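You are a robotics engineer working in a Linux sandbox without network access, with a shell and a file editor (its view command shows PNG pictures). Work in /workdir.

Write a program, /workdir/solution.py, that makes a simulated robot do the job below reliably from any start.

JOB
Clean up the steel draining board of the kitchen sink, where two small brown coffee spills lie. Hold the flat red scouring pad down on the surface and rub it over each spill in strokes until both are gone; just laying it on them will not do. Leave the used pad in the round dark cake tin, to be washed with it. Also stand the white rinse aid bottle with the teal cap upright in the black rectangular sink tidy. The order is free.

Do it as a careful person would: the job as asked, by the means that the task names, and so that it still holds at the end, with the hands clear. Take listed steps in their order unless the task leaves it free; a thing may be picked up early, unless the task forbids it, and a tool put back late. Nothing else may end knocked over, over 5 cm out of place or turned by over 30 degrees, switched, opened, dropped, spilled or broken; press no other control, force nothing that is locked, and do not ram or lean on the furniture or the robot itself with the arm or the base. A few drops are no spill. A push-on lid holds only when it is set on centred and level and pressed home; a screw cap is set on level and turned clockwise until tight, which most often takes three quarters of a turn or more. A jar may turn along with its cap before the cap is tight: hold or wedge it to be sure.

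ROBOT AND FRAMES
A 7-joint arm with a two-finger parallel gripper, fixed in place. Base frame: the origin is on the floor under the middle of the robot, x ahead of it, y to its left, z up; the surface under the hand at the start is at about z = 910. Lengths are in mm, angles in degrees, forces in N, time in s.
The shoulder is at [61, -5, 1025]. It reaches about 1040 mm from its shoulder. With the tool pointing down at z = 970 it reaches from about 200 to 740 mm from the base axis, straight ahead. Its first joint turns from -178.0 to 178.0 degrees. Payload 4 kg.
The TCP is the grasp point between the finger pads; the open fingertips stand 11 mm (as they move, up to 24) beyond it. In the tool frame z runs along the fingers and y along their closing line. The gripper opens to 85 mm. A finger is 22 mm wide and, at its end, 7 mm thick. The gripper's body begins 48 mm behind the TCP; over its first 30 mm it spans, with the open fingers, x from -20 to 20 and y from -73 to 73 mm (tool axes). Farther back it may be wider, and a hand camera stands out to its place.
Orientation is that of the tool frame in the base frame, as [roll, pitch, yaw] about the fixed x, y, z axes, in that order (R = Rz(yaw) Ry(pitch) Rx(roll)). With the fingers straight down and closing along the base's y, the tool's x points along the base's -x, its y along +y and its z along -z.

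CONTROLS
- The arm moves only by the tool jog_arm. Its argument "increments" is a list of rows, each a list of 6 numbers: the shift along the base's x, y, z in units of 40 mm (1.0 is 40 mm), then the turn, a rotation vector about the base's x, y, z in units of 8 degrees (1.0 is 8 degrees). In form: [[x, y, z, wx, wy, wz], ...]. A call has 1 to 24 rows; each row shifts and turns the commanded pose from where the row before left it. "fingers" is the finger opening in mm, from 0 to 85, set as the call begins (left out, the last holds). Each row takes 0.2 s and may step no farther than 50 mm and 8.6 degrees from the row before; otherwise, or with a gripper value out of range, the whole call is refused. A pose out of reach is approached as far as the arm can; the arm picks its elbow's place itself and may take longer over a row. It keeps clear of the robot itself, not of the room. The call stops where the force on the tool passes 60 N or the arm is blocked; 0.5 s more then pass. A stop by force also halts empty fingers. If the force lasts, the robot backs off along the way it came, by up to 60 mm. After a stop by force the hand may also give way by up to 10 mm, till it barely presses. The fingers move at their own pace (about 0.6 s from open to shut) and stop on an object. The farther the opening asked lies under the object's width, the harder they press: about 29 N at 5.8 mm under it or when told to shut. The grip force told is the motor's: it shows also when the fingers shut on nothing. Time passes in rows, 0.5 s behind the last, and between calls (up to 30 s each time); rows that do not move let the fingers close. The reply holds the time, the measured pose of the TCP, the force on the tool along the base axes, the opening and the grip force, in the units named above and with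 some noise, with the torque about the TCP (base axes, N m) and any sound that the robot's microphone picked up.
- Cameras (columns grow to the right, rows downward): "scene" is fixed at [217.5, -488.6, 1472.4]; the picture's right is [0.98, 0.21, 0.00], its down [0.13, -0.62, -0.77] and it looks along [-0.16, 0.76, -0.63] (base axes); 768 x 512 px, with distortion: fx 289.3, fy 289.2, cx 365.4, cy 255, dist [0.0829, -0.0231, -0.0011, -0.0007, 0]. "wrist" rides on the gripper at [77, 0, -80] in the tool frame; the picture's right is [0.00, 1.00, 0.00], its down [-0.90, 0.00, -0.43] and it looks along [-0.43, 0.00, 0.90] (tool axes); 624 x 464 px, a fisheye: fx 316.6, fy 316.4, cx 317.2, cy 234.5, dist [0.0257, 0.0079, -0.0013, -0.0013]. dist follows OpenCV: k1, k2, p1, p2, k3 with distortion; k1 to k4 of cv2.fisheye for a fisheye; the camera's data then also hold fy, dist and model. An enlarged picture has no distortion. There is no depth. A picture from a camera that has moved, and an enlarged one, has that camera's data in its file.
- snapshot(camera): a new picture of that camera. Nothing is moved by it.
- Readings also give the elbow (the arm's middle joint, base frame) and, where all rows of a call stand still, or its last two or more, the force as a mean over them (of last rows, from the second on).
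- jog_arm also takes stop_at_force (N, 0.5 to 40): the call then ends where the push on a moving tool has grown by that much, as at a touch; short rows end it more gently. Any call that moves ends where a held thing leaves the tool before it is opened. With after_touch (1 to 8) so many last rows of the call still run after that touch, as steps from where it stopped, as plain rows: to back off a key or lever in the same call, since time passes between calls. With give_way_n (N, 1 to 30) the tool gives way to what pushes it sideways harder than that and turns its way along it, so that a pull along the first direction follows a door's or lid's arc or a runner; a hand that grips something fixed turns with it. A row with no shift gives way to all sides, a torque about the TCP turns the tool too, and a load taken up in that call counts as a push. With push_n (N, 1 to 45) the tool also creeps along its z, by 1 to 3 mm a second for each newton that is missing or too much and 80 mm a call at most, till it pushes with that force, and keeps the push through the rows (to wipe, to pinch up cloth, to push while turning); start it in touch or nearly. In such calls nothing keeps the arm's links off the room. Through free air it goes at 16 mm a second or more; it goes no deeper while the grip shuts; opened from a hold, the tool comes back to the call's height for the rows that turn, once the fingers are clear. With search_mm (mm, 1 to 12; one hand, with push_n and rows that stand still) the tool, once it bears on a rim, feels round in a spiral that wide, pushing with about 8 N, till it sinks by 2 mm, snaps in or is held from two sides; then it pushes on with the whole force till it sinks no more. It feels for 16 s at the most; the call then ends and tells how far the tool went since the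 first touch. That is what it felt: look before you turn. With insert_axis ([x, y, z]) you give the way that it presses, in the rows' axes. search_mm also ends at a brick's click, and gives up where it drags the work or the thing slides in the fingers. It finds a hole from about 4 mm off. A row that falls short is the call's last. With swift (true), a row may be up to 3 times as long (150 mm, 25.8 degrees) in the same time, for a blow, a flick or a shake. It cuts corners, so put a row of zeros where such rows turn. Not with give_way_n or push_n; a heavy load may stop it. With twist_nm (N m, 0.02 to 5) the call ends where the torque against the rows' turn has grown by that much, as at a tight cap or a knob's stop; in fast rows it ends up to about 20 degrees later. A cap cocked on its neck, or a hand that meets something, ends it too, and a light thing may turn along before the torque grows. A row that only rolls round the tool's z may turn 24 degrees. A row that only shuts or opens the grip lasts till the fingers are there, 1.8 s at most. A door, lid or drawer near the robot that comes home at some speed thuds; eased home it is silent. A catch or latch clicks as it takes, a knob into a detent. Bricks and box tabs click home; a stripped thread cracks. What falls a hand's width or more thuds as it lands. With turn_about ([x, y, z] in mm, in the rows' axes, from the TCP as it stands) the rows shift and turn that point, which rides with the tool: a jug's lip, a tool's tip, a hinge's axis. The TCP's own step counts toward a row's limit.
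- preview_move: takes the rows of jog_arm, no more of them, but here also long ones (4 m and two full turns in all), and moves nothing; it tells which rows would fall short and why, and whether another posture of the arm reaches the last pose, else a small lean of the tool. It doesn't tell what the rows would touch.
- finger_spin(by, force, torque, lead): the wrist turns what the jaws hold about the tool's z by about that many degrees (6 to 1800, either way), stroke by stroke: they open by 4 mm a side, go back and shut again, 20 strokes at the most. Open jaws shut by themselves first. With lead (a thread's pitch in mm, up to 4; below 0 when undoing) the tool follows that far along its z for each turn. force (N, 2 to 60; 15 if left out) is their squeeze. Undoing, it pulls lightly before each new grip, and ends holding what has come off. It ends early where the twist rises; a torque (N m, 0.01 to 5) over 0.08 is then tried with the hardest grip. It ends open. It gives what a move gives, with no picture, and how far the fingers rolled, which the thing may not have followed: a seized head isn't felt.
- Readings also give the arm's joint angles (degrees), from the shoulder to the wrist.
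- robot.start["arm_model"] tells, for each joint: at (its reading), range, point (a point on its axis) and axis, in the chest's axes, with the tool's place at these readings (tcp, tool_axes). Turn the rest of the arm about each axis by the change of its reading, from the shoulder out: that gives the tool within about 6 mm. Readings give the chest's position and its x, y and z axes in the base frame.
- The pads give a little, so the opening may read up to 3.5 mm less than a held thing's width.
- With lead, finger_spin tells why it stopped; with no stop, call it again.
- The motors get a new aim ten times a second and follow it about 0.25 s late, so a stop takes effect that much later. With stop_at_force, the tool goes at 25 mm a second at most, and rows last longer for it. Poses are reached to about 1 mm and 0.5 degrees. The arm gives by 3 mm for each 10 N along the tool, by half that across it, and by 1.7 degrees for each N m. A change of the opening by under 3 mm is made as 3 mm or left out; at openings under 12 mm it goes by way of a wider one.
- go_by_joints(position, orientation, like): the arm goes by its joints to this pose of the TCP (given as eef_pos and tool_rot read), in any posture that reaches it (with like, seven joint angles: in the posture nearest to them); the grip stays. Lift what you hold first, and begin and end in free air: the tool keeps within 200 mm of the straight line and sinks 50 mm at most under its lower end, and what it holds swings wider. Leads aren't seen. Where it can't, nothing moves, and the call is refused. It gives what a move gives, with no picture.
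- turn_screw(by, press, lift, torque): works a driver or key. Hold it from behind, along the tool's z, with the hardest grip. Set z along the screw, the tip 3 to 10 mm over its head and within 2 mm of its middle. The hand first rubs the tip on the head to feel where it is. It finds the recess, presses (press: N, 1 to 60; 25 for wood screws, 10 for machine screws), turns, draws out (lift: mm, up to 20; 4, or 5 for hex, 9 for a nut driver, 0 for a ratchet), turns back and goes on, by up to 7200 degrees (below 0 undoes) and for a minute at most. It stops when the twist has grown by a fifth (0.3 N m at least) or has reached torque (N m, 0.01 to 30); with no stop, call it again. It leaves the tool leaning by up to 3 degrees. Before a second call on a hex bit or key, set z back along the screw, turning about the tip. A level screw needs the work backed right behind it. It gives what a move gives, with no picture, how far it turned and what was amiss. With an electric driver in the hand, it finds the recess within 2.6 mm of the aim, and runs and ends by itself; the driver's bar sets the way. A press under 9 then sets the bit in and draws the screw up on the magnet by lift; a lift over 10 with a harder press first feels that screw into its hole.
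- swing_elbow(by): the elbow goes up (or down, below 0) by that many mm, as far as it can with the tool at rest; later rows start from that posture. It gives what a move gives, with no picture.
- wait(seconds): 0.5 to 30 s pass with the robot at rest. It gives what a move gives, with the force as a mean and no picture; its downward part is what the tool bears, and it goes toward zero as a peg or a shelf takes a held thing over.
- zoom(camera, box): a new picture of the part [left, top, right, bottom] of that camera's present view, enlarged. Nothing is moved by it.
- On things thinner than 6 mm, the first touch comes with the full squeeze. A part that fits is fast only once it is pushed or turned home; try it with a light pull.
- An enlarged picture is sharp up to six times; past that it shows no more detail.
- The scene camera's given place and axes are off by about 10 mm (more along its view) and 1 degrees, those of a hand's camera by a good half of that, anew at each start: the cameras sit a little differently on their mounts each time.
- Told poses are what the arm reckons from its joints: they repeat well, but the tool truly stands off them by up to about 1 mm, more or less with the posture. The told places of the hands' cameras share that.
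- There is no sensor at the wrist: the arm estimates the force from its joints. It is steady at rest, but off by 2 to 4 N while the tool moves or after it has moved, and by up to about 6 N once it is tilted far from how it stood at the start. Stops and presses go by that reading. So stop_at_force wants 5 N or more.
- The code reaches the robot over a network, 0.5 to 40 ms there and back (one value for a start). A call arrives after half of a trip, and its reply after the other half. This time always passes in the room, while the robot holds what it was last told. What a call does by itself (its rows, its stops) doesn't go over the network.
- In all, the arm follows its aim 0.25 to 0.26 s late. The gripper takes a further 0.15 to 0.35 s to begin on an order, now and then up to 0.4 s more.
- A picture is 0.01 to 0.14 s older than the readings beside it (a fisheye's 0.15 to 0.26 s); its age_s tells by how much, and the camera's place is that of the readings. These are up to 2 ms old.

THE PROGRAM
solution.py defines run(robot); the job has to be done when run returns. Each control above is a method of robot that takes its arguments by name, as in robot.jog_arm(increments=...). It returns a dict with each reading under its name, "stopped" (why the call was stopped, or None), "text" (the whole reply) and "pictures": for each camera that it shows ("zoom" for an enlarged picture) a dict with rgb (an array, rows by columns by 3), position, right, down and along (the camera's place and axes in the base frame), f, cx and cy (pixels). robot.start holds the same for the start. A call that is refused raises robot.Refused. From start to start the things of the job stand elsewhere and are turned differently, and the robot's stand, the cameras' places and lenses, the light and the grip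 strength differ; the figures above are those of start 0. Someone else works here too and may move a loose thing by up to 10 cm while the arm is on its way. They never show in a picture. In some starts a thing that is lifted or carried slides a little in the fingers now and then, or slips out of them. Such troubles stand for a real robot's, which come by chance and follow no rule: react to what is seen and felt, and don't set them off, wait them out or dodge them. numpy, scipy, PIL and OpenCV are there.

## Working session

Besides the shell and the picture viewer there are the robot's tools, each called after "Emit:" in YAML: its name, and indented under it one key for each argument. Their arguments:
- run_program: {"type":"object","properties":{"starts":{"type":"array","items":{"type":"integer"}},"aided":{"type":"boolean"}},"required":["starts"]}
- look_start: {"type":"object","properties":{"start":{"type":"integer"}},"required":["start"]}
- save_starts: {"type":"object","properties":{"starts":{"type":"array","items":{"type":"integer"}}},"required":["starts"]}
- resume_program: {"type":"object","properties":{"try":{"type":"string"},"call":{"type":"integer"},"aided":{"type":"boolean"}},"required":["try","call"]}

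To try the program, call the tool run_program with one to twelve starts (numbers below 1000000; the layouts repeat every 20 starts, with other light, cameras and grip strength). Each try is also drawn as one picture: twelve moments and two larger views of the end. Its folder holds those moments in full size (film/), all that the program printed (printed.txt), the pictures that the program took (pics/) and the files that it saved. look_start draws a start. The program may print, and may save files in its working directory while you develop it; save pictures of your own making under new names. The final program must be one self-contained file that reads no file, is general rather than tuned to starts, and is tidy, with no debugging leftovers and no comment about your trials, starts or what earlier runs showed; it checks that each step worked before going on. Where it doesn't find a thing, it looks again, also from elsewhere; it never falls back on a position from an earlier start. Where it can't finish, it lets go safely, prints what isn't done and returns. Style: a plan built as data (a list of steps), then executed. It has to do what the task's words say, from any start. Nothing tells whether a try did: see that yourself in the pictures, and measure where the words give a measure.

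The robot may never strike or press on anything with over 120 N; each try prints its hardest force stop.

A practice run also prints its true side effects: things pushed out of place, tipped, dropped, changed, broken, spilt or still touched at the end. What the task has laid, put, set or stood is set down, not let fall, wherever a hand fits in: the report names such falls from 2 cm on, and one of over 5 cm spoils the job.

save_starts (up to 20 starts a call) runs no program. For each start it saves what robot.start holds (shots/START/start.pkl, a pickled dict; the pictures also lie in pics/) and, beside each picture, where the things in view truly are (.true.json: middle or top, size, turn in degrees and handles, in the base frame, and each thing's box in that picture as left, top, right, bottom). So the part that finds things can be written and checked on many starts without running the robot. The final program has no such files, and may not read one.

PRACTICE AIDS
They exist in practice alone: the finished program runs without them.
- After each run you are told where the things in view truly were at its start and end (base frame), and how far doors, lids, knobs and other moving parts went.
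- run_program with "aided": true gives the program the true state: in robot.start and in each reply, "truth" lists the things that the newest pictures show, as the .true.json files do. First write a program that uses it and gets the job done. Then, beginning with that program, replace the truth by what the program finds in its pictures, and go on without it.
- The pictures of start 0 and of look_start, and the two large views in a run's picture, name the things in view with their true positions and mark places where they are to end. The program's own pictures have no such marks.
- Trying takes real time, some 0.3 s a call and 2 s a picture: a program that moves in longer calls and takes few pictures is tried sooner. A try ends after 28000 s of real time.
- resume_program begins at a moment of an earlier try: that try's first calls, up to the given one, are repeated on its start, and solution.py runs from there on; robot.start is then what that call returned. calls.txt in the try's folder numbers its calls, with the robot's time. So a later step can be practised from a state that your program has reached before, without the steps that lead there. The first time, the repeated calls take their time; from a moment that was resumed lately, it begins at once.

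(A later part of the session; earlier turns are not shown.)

View /workdir/dev/o.png

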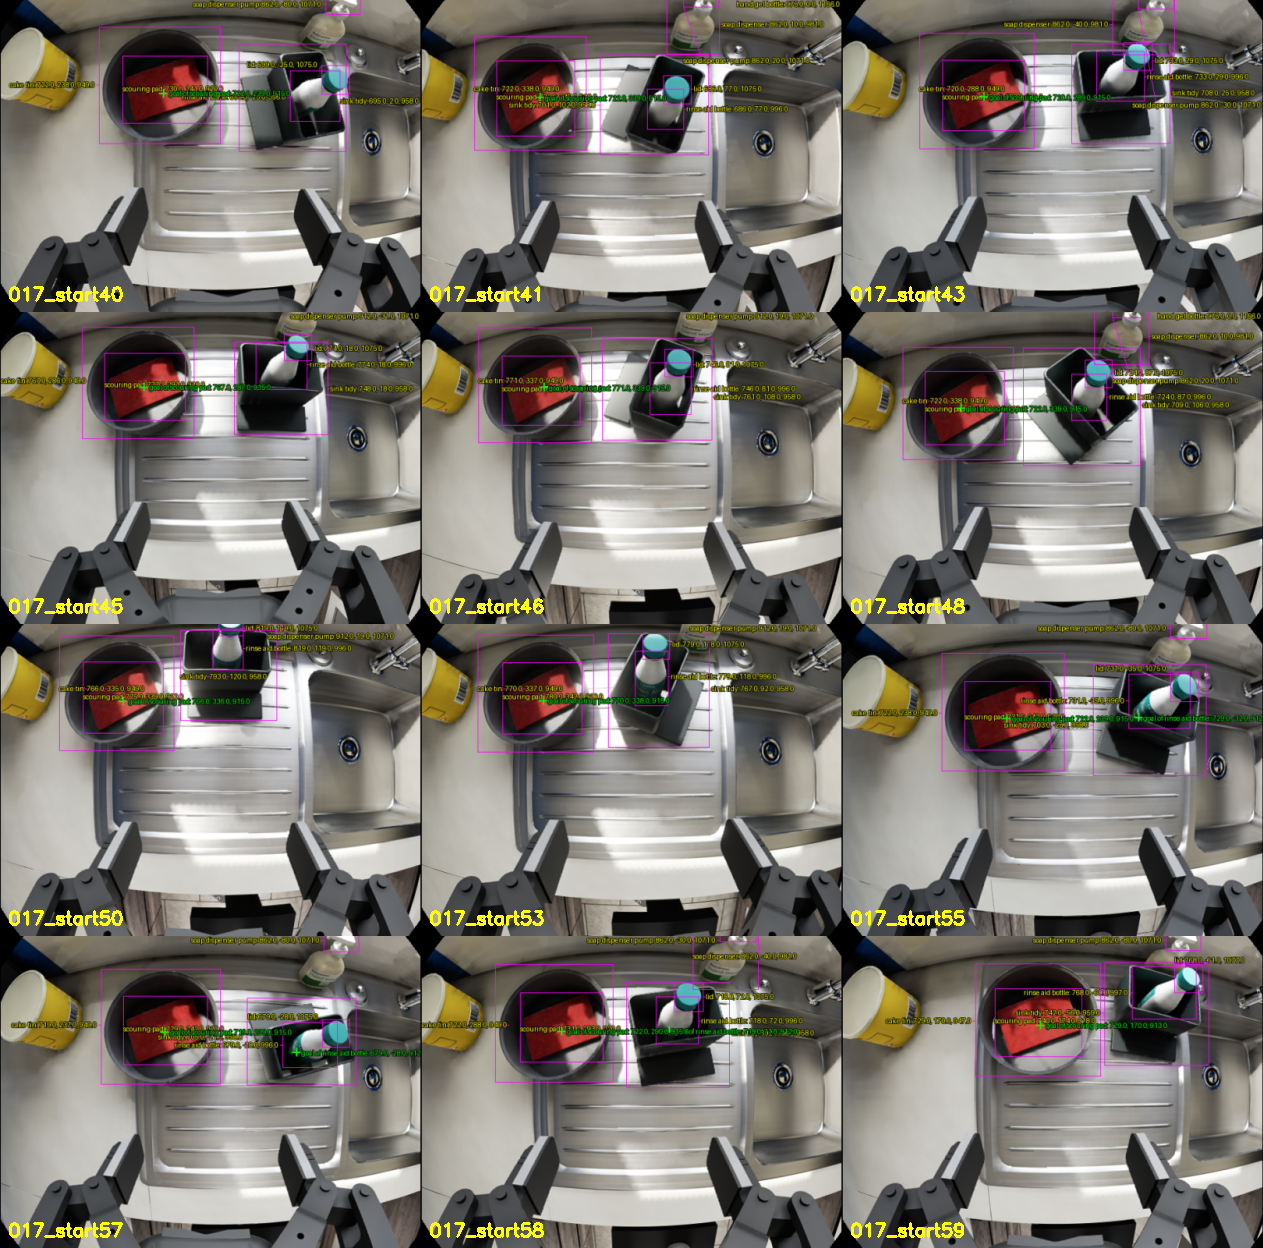

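```bash
cd /workdir && ls src dev && wc -l src/*.py && cat src/00_head.py src/10_view.py src/20_mount.py
```

```text
dev:
60_job_old.py
L.sh
build.sh
caps.pkl
data.py
dbg.py
ends.py
env.py
exp1.py
exp2.py
exp3.py
exp_base.py
info.py
jumps.py
last.sh
lib0.py
m.py
main.py
mkcaps.py
mounts.pkl
o.png
s0.png
s12.png
sheet.py
slides.py
t1.py
t10.py
t11.py
t12.py
t12.txt
t13.py
t14.py
t15.py
t16.py
t2.py
t3.py
t4.py
t5.py
t6.py
t7.py
t8.py
t9.py
v.py
v2.py
w0.png
w12.png
w18.png
w6.png
x1.py

src:
00_head.py
10_view.py
20_mount.py
30_things.py
40_spills.py
50_arm.py
60_job.py
   26 src/00_head.py
  134 src/10_view.py
   50 src/20_mount.py
  274 src/30_things.py
   23 src/40_spills.py
  110 src/50_arm.py
  488 src/60_job.py
 1105 total
"""Scour two spills off a draining board, leave the pad in the cake tin, stand the rinse aid in the sink tidy.

Lengths are in mm, angles in degrees, forces in N; positions are in the robot's base frame.
"""
import functools
import itertools
from dataclasses import dataclass

import cv2
import numpy as np
from scipy import ndimage, optimize
from scipy.spatial.transform import Rotation

# Heights of the work surfaces and sizes of the things.
BOARD_Z, COUNTER_Z = 908.0, 910.0
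PAD_HALF, PAD_THICK = np.array([75.0, 50.0]), 9.0
TIN_RADIUS, TIN_RIM_Z, TIN_FLOOR_Z = 105.0, 984.0, 914.0
TIDY_HALF, TIDY_TRAY, TIDY_RIM_Z, TIDY_FLOOR_Z = np.array([44.0, 74.0]), 100.0, 1008.0, 912.0
BOTTLE_RADIUS, BOTTLE_HEIGHT, CAP_RADIUS, CAP_HEIGHT = 26.0, 171.0, 16.0, 16.0

# The arm: its shoulder, the length from wrist to TCP, and how far the wrist reaches with the elbow still bent.
SHOULDER, HAND_LENGTH, WRIST_REACH = np.array([61.0, 0.0, 1025.0]), 310.0, 708.0
UP = np.array([0.0, 0.0, 1.0])
SINK_AREA = ((400.0, 940.0), (-300.0, 620.0))


# ---------------------------------------------------------------- cameras

def tool_axes(reply):
    return Rotation.from_euler("xyz", reply["tool_rot"], degrees=True).as_matrix()


class View:
    """A picture with its camera. `mount` (shift and turn in the tool frame) corrects a hand camera's told pose."""

    def __init__(self, reply, camera="wrist", mount=None):
        pic = reply["pictures"][camera]
        self.reply, self.camera, self.rgb = reply, camera, np.ascontiguousarray(pic["rgb"])
        self.tcp, self.tool = np.array(reply["eef_pos"], float), tool_axes(reply)
        self.opening = reply["gripper_width"]
        self.origin = np.array(pic["position"], float)
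        self.axes = np.column_stack([pic["right"], pic["down"], pic["along"]]).astype(float)
        if mount is not None:
            self.origin = self.origin + self.tool @ mount[:3]
            self.axes = Rotation.from_rotvec(self.tool @ mount[3:], degrees=True).as_matrix() @ self.axes
        self.focal = np.array([pic["f"], pic.get("fy", pic["f"])], float)
        self.centre = np.array([pic["cx"], pic["cy"]], float)
        self.fisheye = pic.get("model") == "fisheye"
        self.dist = np.array(pic.get("dist", np.zeros(5)), float)

    def _bend(self, angle):
        k, a2 = self.dist, angle * angle
        return angle * (1 + a2 * (k[0] + a2 * (k[1] + a2 * (k[2] + a2 * k[3]))))

    def project(self, points):
        """Pixels of base-frame points (any leading shape)."""
        q = (np.asarray(points, float) - self.origin) @ self.axes
        if self.fisheye:
            r = np.hypot(q[..., 0], q[..., 1]) + 1e-9
            xy = q[..., :2] * (self._bend(np.minimum(np.arctan2(r, q[..., 2]), 1.6)) / r)[..., None]
        else:
            k1, k2, p1, p2, k3 = self.dist
            x, y = (q[..., i] / np.maximum(q[..., 2], 1e-3) for i in (0, 1))
            r2 = np.minimum(x * x + y * y, 3.0)
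            s = 1 + r2 * (k1 + r2 * (k2 + r2 * k3))
            xy = np.stack([x * s + 2 * p1 * x * y + p2 * (r2 + 2 * x * x),
                           y * s + p1 * (r2 + 2 * y * y) + 2 * p2 * x * y], -1)
        return xy * self.focal + self.centre

    def rays(self, pixels):
        """Unit base-frame directions of pixels (n by 2)."""
        xy = (np.asarray(pixels, float).reshape(-1, 2) - self.centre) / self.focal
        if self.fisheye:
            r = np.linalg.norm(xy, axis=1) + 1e-9
            table = np.linspace(0, 1.6, 400)
            angle = np.interp(r, self._bend(table), table)
            q = np.column_stack([xy * (np.sin(angle) / r)[:, None], np.cos(angle)])
        else:
            xy = cv2.undistortPoints(xy[:, None], np.eye(3), self.dist)[:, 0]
            q = np.column_stack([xy, np.ones(len(xy))])
        return q @ self.axes.T / np.linalg.norm(q, axis=1, keepdims=True)

    def on_level(self, pixels, z):
        """Where the pixels' rays meet the level plane at height z."""
        d = self.rays(pixels)
        return self.origin + d * ((z - self.origin[2]) / np.minimum(d[:, 2], -1e-3))[:, None]

    def in_tool(self, points):
        return self.tcp + np.asarray(points, float) @ self.tool.T

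    def clear(self):
        """Mask of the pixels that show the room, not the hand or the lens's dark corners."""
        rows, cols = self.rgb.shape[:2]
        mask = np.ones((rows, cols), np.uint8)
        if self.camera == "scene":
            return mask > 0
        if self.fisheye:
            v, u = np.ogrid[:rows, :cols]
            mask[np.hypot(u - self.centre[0], v - self.centre[1]) > 1.08 * self.focal[0]] = 0
        half = self.opening / 2
        tip = fingertip_length(self.opening) + 2
        solids = [box_corners((-32, 32), (-48, 48), (-90, -46))]
        for s in (1, -1):
            solids += [box_corners((-13, 13), (s * (half - 1.5), s * (half + 11)), (tip - 42, tip)),
                       np.vstack([box_corners((-16, 16), (s * (half + 1), s * (half + 34)), (tip - 50, tip - 33)),
                                  box_corners((-21, 21), (s * 8, s * 76), (-85, -65))])]
        for solid in solids:
            mask[self.covered_by(self.in_tool(dense_edges(solid)))] = 0
        return mask > 0

    def covered_by(self, points):
        """Mask of the pixels that a convex solid with these points covers."""
        mask = np.zeros(self.rgb.shape[:2], np.uint8)
        cv2.fillConvexPoly(mask, cv2.convexHull(np.clip(self.project(points), -4000, 4000).astype(np.int32)), 1)
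        return mask > 0

    def log_grey(self):
        grey = self.rgb.astype(np.float32).mean(2)
        return np.log(cv2.GaussianBlur(grey, (0, 0), 0.7) + 25)

    def edges(self):
        return ndimage.gaussian_filter(edge_layers(self.log_grey, 0.03), (0, 1, 1))

    def well_clear(self):
        return ndimage.binary_erosion(self.clear, iterations=3)

    def sample(self, image, pixels):
        """Bilinear values of an image at pixels; zero outside."""
        pixels = np.asarray(pixels, np.float32)
        return ndimage.map_coordinates(image, [pixels[..., 1], pixels[..., 0]], order=1, output=np.float32)

    def sees(self, pixels):
        return self.sample(self.well_clear.view(np.uint8), pixels) > 0.99


def edge_layers(grey, faint):
    """The unit gradient along both picture axes, and the same at twice the angle, which has no sign."""
    g0, g1 = np.gradient(grey)
    u0, u1 = np.array([g0, g1]) / np.sqrt(g0 * g0 + g1 * g1 + faint ** 2)
    return np.array([u0, u1, u0 * u0 - u1 * u1, 2 * u0 * u1])


def fingertip_length(opening):
    """How far the fingertips stand beyond the TCP."""
    return float(np.interp(opening, [0, 20, 40, 50, 60, 70, 85], [24, 23.6, 22, 20.6, 18.6, 16, 11]))


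def box_corners(xs, ys, zs):
    return np.array(list(itertools.product(xs, ys, zs)), float)


def dense_edges(corners):
    """Points along all lines between the corners of a convex solid."""
    a, b = np.triu_indices(len(corners), 1)
    t = np.linspace(0, 1, 5)[:, None, None]
    return (corners[a] * t + corners[b] * (1 - t)).reshape(-1, 3)


def finger_edges(opening):
    """Points on the edges of the open fingers in the tool frame, each with a twin on the edge's brighter side."""
    half = opening / 2
    lines = [((11, 1.7, -25), (11, 1.7, 5), (0, 1, 0), 14),       # rubber pad against its light carrier
             ((11, 7.1, -25), (11, 7.1, -5), (0, -1, 0), 8),      # carrier against the dark finger
             ((11, 2.2, -26.4), (11, 6.5, -26.4), (0, 0, 1), 8),  # carrier's back end
             ((11, -0.5, 8.4), (11, 1, 8.4), (0, 0, 1), 3),       # tip
             ((6, 0, 10.6), (-6, 0, 10.6), (0, 0, 1), 8),         # tip of the pad's face
             ((-10.4, 0, 4), (-10.4, 0, -24), (-1, 0, 0), 10)]    # far side of the pad's face
    points, twins = [], []
    for side in (1, -1):
        for a, b, bright, count in lines:
            line = np.linspace(a, b, count) + [0, half, 0]
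            points.append(line * [1, side, 1])
            twins.append((line + bright) * [1, side, 1])
    along = np.vstack([np.gradient(line, axis=0) for line in points])
    return np.vstack(points), np.vstack(twins), along


def fit_mount(views):
    """The hand camera's mounting error, from where the open fingers show in several pictures."""
    first = views[0]
    points, twins, along = finger_edges(first.opening)
    pixels, beside, ahead = (first.project(first.in_tool(p)) for p in (points, twins, points + along))
    normal = (ahead - pixels)[:, ::-1] * [1, -1]
    normal *= (np.sign(((beside - pixels) * normal).sum(1)) / np.linalg.norm(normal, axis=1))[:, None]

    def steady_gradient(blur):
        grads = [np.gradient(cv2.GaussianBlur(v.log_grey, (0, 0), blur)) for v in views]
        return np.median(grads, axis=0) * (blur + 1)

    def match(gradient, at):
        across = first.sample(gradient[1], at) * normal[:, 0] + first.sample(gradient[0], at) * normal[:, 1]
        return np.tanh(across / 0.35).mean(-1)

    coarse, fine = steady_gradient(2.0), steady_gradient(0.6)
    shifts = box_corners(*[np.arange(-19.5, 20, 1.5)] * 3)
    scores = match(coarse, first.project(first.in_tool(points - shifts[:, None])))
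    mount = np.r_[shifts[scores.argmax()], 0, 0, 0]

    def cost(m, gradient):
        view = View(first.reply, mount=m)
        prior = ((m[:3] / 6) ** 2).sum() + ((m[3:] / 0.6) ** 2).sum()
        return 0.003 * prior - match(gradient, view.project(view.in_tool(points)))

    for gradient in (coarse, fine):
        mount = optimize.minimize(cost, mount, args=(gradient,), method="BFGS", options={"eps": 0.02, "maxiter": 40}).x
    return mount, -cost(mount, fine)
```

```bash
cd /workdir && cat src/30_things.py src/40_spills.py
```

```text
# ---------------------------------------------------------------- finding things

def turned(angle):
    c, s = np.cos(np.radians(angle)), np.sin(np.radians(angle))
    return np.array([[c, -s], [s, c]])


def heading(angle):
    return turned(angle)[:, 0]


def wrap(angle, period=360.0):
    return (angle + period / 2) % period - period / 2


def at_height(xy, z):
    xy = np.asarray(xy, float)[..., :2]
    return np.concatenate([xy, np.full(xy.shape[:-1] + (1,), float(z))], -1)


def box_distance(points, centre, yaw, half, corner=0.0):
    """Signed distance of points from a rectangle."""
    q = np.abs((np.asarray(points)[..., :2] - centre) @ turned(yaw)) - (np.asarray(half) - corner)
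    return np.linalg.norm(np.maximum(q, 0), axis=-1) + np.minimum(q.max(-1), 0) - corner


def box_outline(half, count=10, inset=8.0):
    """Points along a rectangle's sides, with their outward normals."""
    points, normals = [], []
    for axis, sign in itertools.product((0, 1), (1, -1)):
        side, normal = np.zeros((count, 2)), np.zeros((count, 2))
        side[:, axis], normal[:, axis] = sign * half[axis], sign
        side[:, 1 - axis] = np.linspace(-1, 1, count) * (half[1 - axis] - inset)
        points.append(side)
        normals.append(normal)
    return np.vstack(points), np.vstack(normals)


def ring(count):
    angles = np.linspace(0, 2 * np.pi, count, endpoint=False)
    return np.column_stack([np.cos(angles), np.sin(angles)])


@dataclass
class Thing:
    xy: np.ndarray
    yaw: float = 0.0
    z: float = 0.0
    score: float = 0.0


@dataclass
class Vessel:
    """A dark open vessel. Its edges are points with outward normals."""
    rim: tuple
    foot: tuple
    rim_z: float
    yaws: tuple   # the turns to try
    least: float  # the match that counts as seeing it


def circles(*radii):
    return np.vstack([ring(40) * radius for radius in radii]), np.vstack([ring(40)] * len(radii))


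TIN = Vessel(circles(TIN_RADIUS, TIN_RADIUS - 6), circles(TIN_RADIUS - 1.5), TIN_RIM_Z, (0,), 0.36)
TIDY = Vessel(box_outline(TIDY_HALF - 1.5, 12), box_outline(TIDY_HALF - 1.5, 6), TIDY_RIM_Z, tuple(range(0, 180, 6)), 0.45)


def placed(outline, pose, z):
    """An outline's points and normals in the base frame, for a pose (x, y, yaw)."""
    turn = turned(pose[2]).T
    return at_height(outline[0] @ turn + pose[:2], z), at_height(outline[1] @ turn, 0)


def edge_evidence(view, points, normals):
    """For points on level edges: how clearly an outline of something dark runs there, or any edge, and which are seen."""
    pixels, beside, ahead = view.project(np.array([points, points + normals, points + np.cross(UP, normals)]))
    across = (ahead - pixels)[:, ::-1] * [1, -1]
    across *= (np.sign(((beside - pixels) * across).sum(1)) / (np.linalg.norm(across, axis=1) + 1e-9))[:, None]
    n1, n0 = across.T
    u0, u1, cos2, sin2 = (view.sample(layer, pixels) for layer in view.edges)
    edge = cos2 * (n0 * n0 - n1 * n1) + sin2 * 2 * n0 * n1
    return 0.6 * (u0 * n0 + u1 * n1) + 0.4 * edge, edge, view.sees(pixels)


def vessel_match(views, vessel, pose):
    """How well the views show the vessel at a pose, and the share of its edges that the best of them has in sight."""
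    points, normals = np.concatenate([placed(vessel.rim, pose, vessel.rim_z), placed(vessel.foot, pose, BOARD_Z + 3)], 1)
    on_rim = points[:, 2] > BOARD_Z + 10
    values, seen = [], []
    for view in views:
        front = ((view.origin - points) * normals).sum(1) > 0
        outline, edge, shown = edge_evidence(view, points, normals)
        values.append(np.where(front & on_rim, edge, outline)[shown & (front | on_rim)])
        seen.append(shown[on_rim].mean())
    values = np.concatenate(values)
    return values.sum() / (len(values) + 8), max(seen)


def fit_vessel(views, vessel, pose):
    """The best match near a pose."""
    around = np.array(pose, float) + box_corners((-6, -3, 0, 3, 6), (-6, -3, 0, 3, 6), [0])
    pose = max(around, key=lambda p: vessel_match(views, vessel, p)[0])
    fit = optimize.minimize(lambda p: -vessel_match(views, vessel, p)[0], pose, method="Nelder-Mead",
                            options={"initial_simplex": np.vstack([pose, pose + 2 * np.eye(3)]),
                                     "xatol": 0.3, "fatol": 5e-3, "maxfev": 70})
    return Thing(fit.x[:2], wrap(fit.x[2]), vessel.rim_z, -fit.fun)


def vessel_guesses(views, vessel, count=8):
    """Likely poses, from the views laid on the level of the rim: only edges at that height agree between them."""
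    step, margin = 3.0, 40
    grid = np.stack(np.meshgrid(*[np.arange(a, b, step) for a, b in SINK_AREA], indexing="ij"), -1)
    total, weight = 0.0, 0.0
    for view in views:
        pixels = view.project(at_height(grid, vessel.rim_z))
        grey, seen = view.sample(cv2.GaussianBlur(view.log_grey, (0, 0), 1), pixels), view.sees(pixels)
        dark = np.clip((np.percentile(view.log_grey[view.clear], 75) - grey - 0.25) / 0.6, 0, 1)
        total, weight = total + np.vstack([edge_layers(grey, 0.06), dark[None]]) * seen, weight + seen
    layers = ndimage.gaussian_filter((total / np.maximum(weight, 1)).astype(np.float32), (0, 0.8, 0.8))
    guesses = []
    for yaw in vessel.yaws:
        rim, (n0, n1) = vessel.rim[0] @ turned(yaw).T, (vessel.rim[1] @ turned(yaw).T).T
        taps = [(rim, 0.5 * n0), (rim, 0.5 * n1), (rim, 0.5 * (n0 * n0 - n1 * n1)), (rim, n0 * n1), (rim * 0.75, 0.3)]
        scores = 0.0
        for layer, (points, weights) in zip(layers, taps):
            kernel = np.zeros((2 * margin + 1,) * 2, np.float32)
            np.add.at(kernel, tuple(np.rint(points / step).astype(int).T + margin), weights)
            scores = scores + cv2.filter2D(layer, -1, kernel, borderType=cv2.BORDER_CONSTANT)
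        peaks = np.argwhere(scores == ndimage.maximum_filter(scores, 5))
        guesses += [(scores[i, j], *grid[i, j], yaw) for i, j in peaks[np.argsort(-scores[tuple(peaks.T)])[:count]]]
    return [guess[1:] for guess in sorted(guesses, reverse=True)[:count * min(len(vessel.yaws), 3)]]


def find_vessel(views, vessel):
    poses = sorted(np.array(vessel_guesses(views, vessel)), key=lambda pose: -np.prod(vessel_match(views, vessel, pose)))
    best = max((fit_vessel(views, vessel, pose) for pose in poses[:4]), key=lambda thing: thing.score)
    return best if best.score >= vessel.least else None


def track_vessel(views, vessel, known):
    """The vessel at its known place if the views bear that out, else where they clearly show it, else None."""
    def in_sight(thing):
        return vessel_match(views, vessel, [*thing.xy, thing.yaw])[1]

    near = fit_vessel(views, vessel, [*known.xy, known.yaw])
    if in_sight(near) < 0.6:
        return None
    if near.score >= vessel.least:
        return near if in_sight(near) > 0.8 else known
    found = find_vessel(views, vessel)
    if found and found.score > near.score + 0.1 and in_sight(found) > 0.8:
        return Thing(found.xy, known.yaw + wrap(found.yaw - known.yaw, 180), found.z, found.score)
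    return None


def tray_side(views, tidy):
    """The heading from the tidy's box to the flat tray at its foot."""
    points, normals = box_outline([TIDY_TRAY, TIDY_HALF[1] + 1], 24, 4)
    outer = points[:, 0] > TIDY_HALF[0] + 8
    sides, scores = [tidy.yaw, tidy.yaw + 180], []
    for yaw in sides:
        evidence = [edge_evidence(view, *placed((points[outer], normals[outer]), [*tidy.xy, yaw], BOARD_Z + 3))
                    for view in views]
        scores.append(np.mean([outline * shown for outline, _, shown in evidence]))
    if max(scores) < 0.15:  # out of sight, so it lies behind the box
        scores = [heading(yaw) @ (tidy.xy - views[0].origin[:2]) for yaw in sides]
    return wrap(sides[int(np.argmax(scores))])


def cylinder_points(xy, radius, bottom, top):
    return np.vstack([at_height(xy + ring(24) * radius, z) for z in (bottom, top)])


def balanced(view):
    """The picture without its colour cast, scaled so that the pale surfaces are about 1."""
    rgb = cv2.GaussianBlur(view.rgb.astype(np.float32), (0, 0), 0.8)
    top, low = rgb.max(2), rgb.min(2)
    pale = view.clear & (top > 90) & (top < 245) & (top - low < 0.22 * top)
    white = np.median(rgb[pale], axis=0) if pale.sum() > 500 else np.full(3, 180.0)
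    clipped = np.clip((top - 235) / 20, 0, 1)[..., None]
    return (rgb / (white * (1 - clipped) + white.mean() * clipped)).astype(np.float32)


def hue_planes(view):
    hue, saturation, value = cv2.split(cv2.cvtColor(balanced(view), cv2.COLOR_RGB2HSV))
    return wrap(hue), saturation, value


def blobs(mask, least):
    """Masks of the connected parts with at least so many pixels, the largest first."""
    count, labels, stats, _ = cv2.connectedComponentsWithStats(mask.astype(np.uint8))
    areas = stats[:, cv2.CC_STAT_AREA]
    return [labels == k for k in sorted(range(1, count), key=lambda k: -areas[k]) if areas[k] >= least]


def contour(blob):
    contours, _ = cv2.findContours(blob.astype(np.uint8), cv2.RETR_EXTERNAL, cv2.CHAIN_APPROX_NONE)
    return max(contours, key=len)[:, 0].astype(float)


def red_mask(view):
    hue, saturation, value = hue_planes(view)
    mask = (np.abs(hue + 2) < 11) & (saturation > 0.3) & (value > 0.25)
    return ndimage.binary_opening(mask, iterations=2)


def find_pad(view, z=BOARD_Z + 5.5):
    """The pad lying flat; yaw is that of its long side, score the share of its outline that shows."""
    for blob in blobs(red_mask(view) & view.clear, 400)[:3]:
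        pixels = contour(blob)
        edge = view.on_level(pixels[view.sees(pixels)], z)[:, :2]
        if len(edge) < 60:
            continue
        centre, _, angle = cv2.minAreaRect(edge.astype(np.float32))
        fits = [optimize.least_squares(lambda p: box_distance(edge, p[:2], p[2], PAD_HALF - 0.5, 5),
                                       [*(centre + shift * heading(yaw)), yaw], loss="cauchy", f_scale=2.0)
                for yaw in (angle, angle + 90) for shift in (0, -25, 25)]
        pose = min(fits, key=lambda fit: fit.cost).x
        outline = placed(box_outline(PAD_HALF), pose, z)[0]
        shown = (np.linalg.norm(outline[:, None, :2] - edge, axis=2).min(1) < 5).mean()
        if shown > max(0.3, 0.6 * view.sees(view.project(outline)).mean()):
            return Thing(pose[:2], wrap(pose[2], 180), z, shown)
    return None


def teal_mask(view, least=0.15):
    red, green, blue = cv2.split(balanced(view))
    chroma = np.minimum(green, blue) - red
    return ndimage.binary_fill_holes((chroma > least) & (np.abs(green - blue) < 0.5 * chroma))


def cap_outlines(view, centre, axis):
    """The outlines of a cap and of its top in the picture."""
    rim = ring(32) @ np.linalg.svd(axis[None])[2][1:] * CAP_RADIUS
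    ends = view.project([centre + rim + axis * s * (CAP_HEIGHT / 2 + 1) for s in (1, -1)]).astype(np.float32)
    return cv2.convexHull(np.vstack(ends)), ends[0]


def fit_cap(view, blob, axis):
    """The misfit and the middle of a cap that shows as this blob, or with its top lost in glare."""
    edge = contour(blob)
    edge = edge[::max(len(edge) // 50, 1)]
    middle, radius = cv2.minEnclosingCircle(edge.astype(np.float32))
    whole = blob.sum() > 0.88 * cv2.contourArea(cv2.convexHull(edge.astype(np.float32)))

    def misfit(centre):
        outline, top = np.array([[cv2.pointPolygonTest(line, tuple(p), True) for p in edge]
                                 for line in cap_outlines(view, centre, axis)])
        return outline if whole else np.minimum(outline, np.maximum(-top, 0.25 * top))

    guess = view.origin + view.rays(middle)[0] * view.focal[0] * (CAP_RADIUS + 2) / radius
    fit = optimize.least_squares(misfit, guess, loss="soft_l1", diff_step=1e-4, max_nfev=30)
    return np.abs(fit.fun).mean() / radius + (0 if whole else 0.025), fit.x


def find_caps(view, axis=UP):
    """Middles of teal blobs that have a cap's outline, placed by their size; the best first."""
    masks = [ndimage.binary_opening(teal_mask(view, least), iterations=2) for least in (0.12, 0.22)]
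    fits = [fit_cap(view, blob, axis) for mask in masks for blob in blobs(mask, 60)[:4]]
    return [centre for error, centre in sorted(fits, key=lambda fit: fit[0]) if error < 0.07]


def find_bottle(view, foot_z=COUNTER_Z):
    """The bottle standing on a surface at that height."""
    cap_z = foot_z + BOTTLE_HEIGHT - CAP_HEIGHT / 2 - 1
    for centre in find_caps(view):
        placed = view.on_level(view.project(centre), cap_z)[0]
        if np.linalg.norm(placed - centre) < 0.2 * np.linalg.norm(placed - view.origin):
            return Thing(placed[:2], z=foot_z)
    return None


def tint_map(view, grid):
    """How much browner than the steel around it each spot of the board looks; NaN where it is hidden."""
    pixels = view.project(at_height(grid, BOARD_Z))
    rgb = balanced(view)
    red, green, blue = (view.sample(rgb[..., k], pixels) + 0.05 for k in range(3))
    pad = sum(blobs(red_mask(view), 1500), np.zeros(rgb.shape[:2], np.float32))
    seen = view.sees(pixels) & (view.sample(cv2.dilate(pad, np.ones((7, 7))), pixels) == 0)
    tint = np.log(np.minimum(red, 1.6 * green) / blue)
    coarse = np.where(seen, tint, 0)[::3, ::3]
    around = cv2.resize(ndimage.median_filter(coarse, 21), tint.shape[::-1])
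    return np.where(seen, tint - np.maximum(around, 0), np.nan)


def find_stains(views, area, least_tint, least_area):
    """Brown patches of the board, each as an array of points. Reflections differ between the views and drop out."""
    step = 2.0
    grid = np.stack(np.meshgrid(*[np.arange(a, b, step) for a, b in area], indexing="ij"), -1)
    maps = np.array([tint_map(view, grid) for view in views])
    tint = np.where(np.isfinite(maps).sum(0) >= 2, np.fmin.reduce(maps), 0)
    mask = ndimage.binary_opening(ndimage.binary_closing(ndimage.gaussian_filter(tint, 1) > least_tint), iterations=2)
    return [grid[blob] for blob in blobs(mask, least_area / step ** 2)]
```

```bash
cd /workdir && cat src/50_arm.py
```

```text
# ---------------------------------------------------------------- moving the arm

class Failed(Exception):
    """A step did not work out."""


def facing(yaw, tilt=0.0, roll=0.0):
    """Tool axes: fingers down, then leaning by `tilt` towards the heading `yaw`; the camera leads unless rolled."""
    return Rotation.from_euler("ZYZ", [yaw, -tilt, roll], degrees=True).as_matrix() @ np.diag([1.0, -1.0, -1.0])


def bearing(xy):
    """The heading from the shoulder to a place."""
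    return float(np.degrees(np.arctan2(xy[1] - SHOULDER[1], xy[0] - SHOULDER[0])))


def least_lean(position, at_least=0.0):
    """The smallest outward lean of the tool with which the arm reaches a place."""
    for lean in np.arange(at_least, 70.0):
        wrist = position - facing(bearing(position), lean)[:, 2] * HAND_LENGTH
        if np.linalg.norm(wrist - SHOULDER) <= WRIST_REACH:
            return float(lean)
    return 70.0


def hand_points(position, axes, opening):
    """Points on the outside of the hand: fingers, knuckles, camera and wrist."""
    half = opening / 2
    boxes = [((-11, 11), (-half - 11, half + 11), (-25, fingertip_length(opening))),
             ((-20, 20), (-half / 2 - 55, half / 2 + 55), (-85, -35)),
             ((-65, 100), (-24, 24), (-130, -68)),
             ((-42, 42), (-42, 42), (-260, -85))]
    return position + np.vstack([dense_edges(box_corners(*box)) for box in boxes]) @ axes.T


def rows_between(position, axes, to_position, to_axes, step, turn_step=8.0):
    shift = np.asarray(to_position, float) - position
    turn = Rotation.from_matrix(to_axes @ axes.T).as_rotvec(degrees=True)
    count = int(max(1, np.ceil(np.linalg.norm(shift) / step), np.ceil(np.linalg.norm(turn) / turn_step)))
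    return [[*(shift / count / 40), *(turn / count / 8)]] * count


class Arm:
    STILL = [0.0] * 6

    def __init__(self, robot):
        self.robot, self.reading, self.mount = robot, robot.start, None

    @property
    def position(self):
        return np.array(self.reading["eef_pos"], float)

    @property
    def axes(self):
        return tool_axes(self.reading)

    @property
    def yaw(self):
        return float(np.degrees(np.arctan2(self.axes[1, 0], self.axes[0, 0])))

    @property
    def opening(self):
        return self.reading["gripper_width"]

    @property
    def force(self):
        return np.array(self.reading["wrist_force"], float)

    def jog(self, rows, **options):
        """Run any number of rows; the reason for a stop, or None."""
        for i in range(0, len(rows), 24):
            self.reading = self.robot.jog_arm(increments=[[float(x) for x in row] for row in rows[i:i + 24]], **options)
            if self.reading["stopped"]:
                break
        return self.reading["stopped"]

    def follow(self, poses, step=35.0, turn_step=8.0, **options):
        """Pass through poses (position, axes) in one go."""
        rows, here = [], (self.position, self.axes)
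        for pose in poses:
            rows += rows_between(*here, *pose, step, turn_step)
            here = (np.asarray(pose[0], float), pose[1])
        return self.jog(rows, **options)

    def move(self, position, axes=None, **options):
        return self.follow([(position, self.axes if axes is None else axes)], **options)

    def shift(self, offset, **options):
        return self.move(self.position + offset, **options)

    def feel_down(self, position, axes, below, force=5.0, step=4.0):
        """Go down towards a pose until something is felt; whether that was below a height.
        The force reading wanders, so a stop that comes too soon is put to the test again."""
        for _ in range(3):
            if not self.move(position, axes, step=step, stop_at_force=force):
                return False
            if self.position[2] < below:
                return True
        return False

    def settle(self, rows=2, **options):
        return self.jog([self.STILL] * rows, **options)

    def look(self, camera="wrist"):
        if camera == "wrist":
            self.settle(1)
        reply = {**self.reading, "pictures": self.robot.snapshot(camera=camera)["pictures"]}
        return View(reply, camera, self.mount if camera == "wrist" else None)
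```

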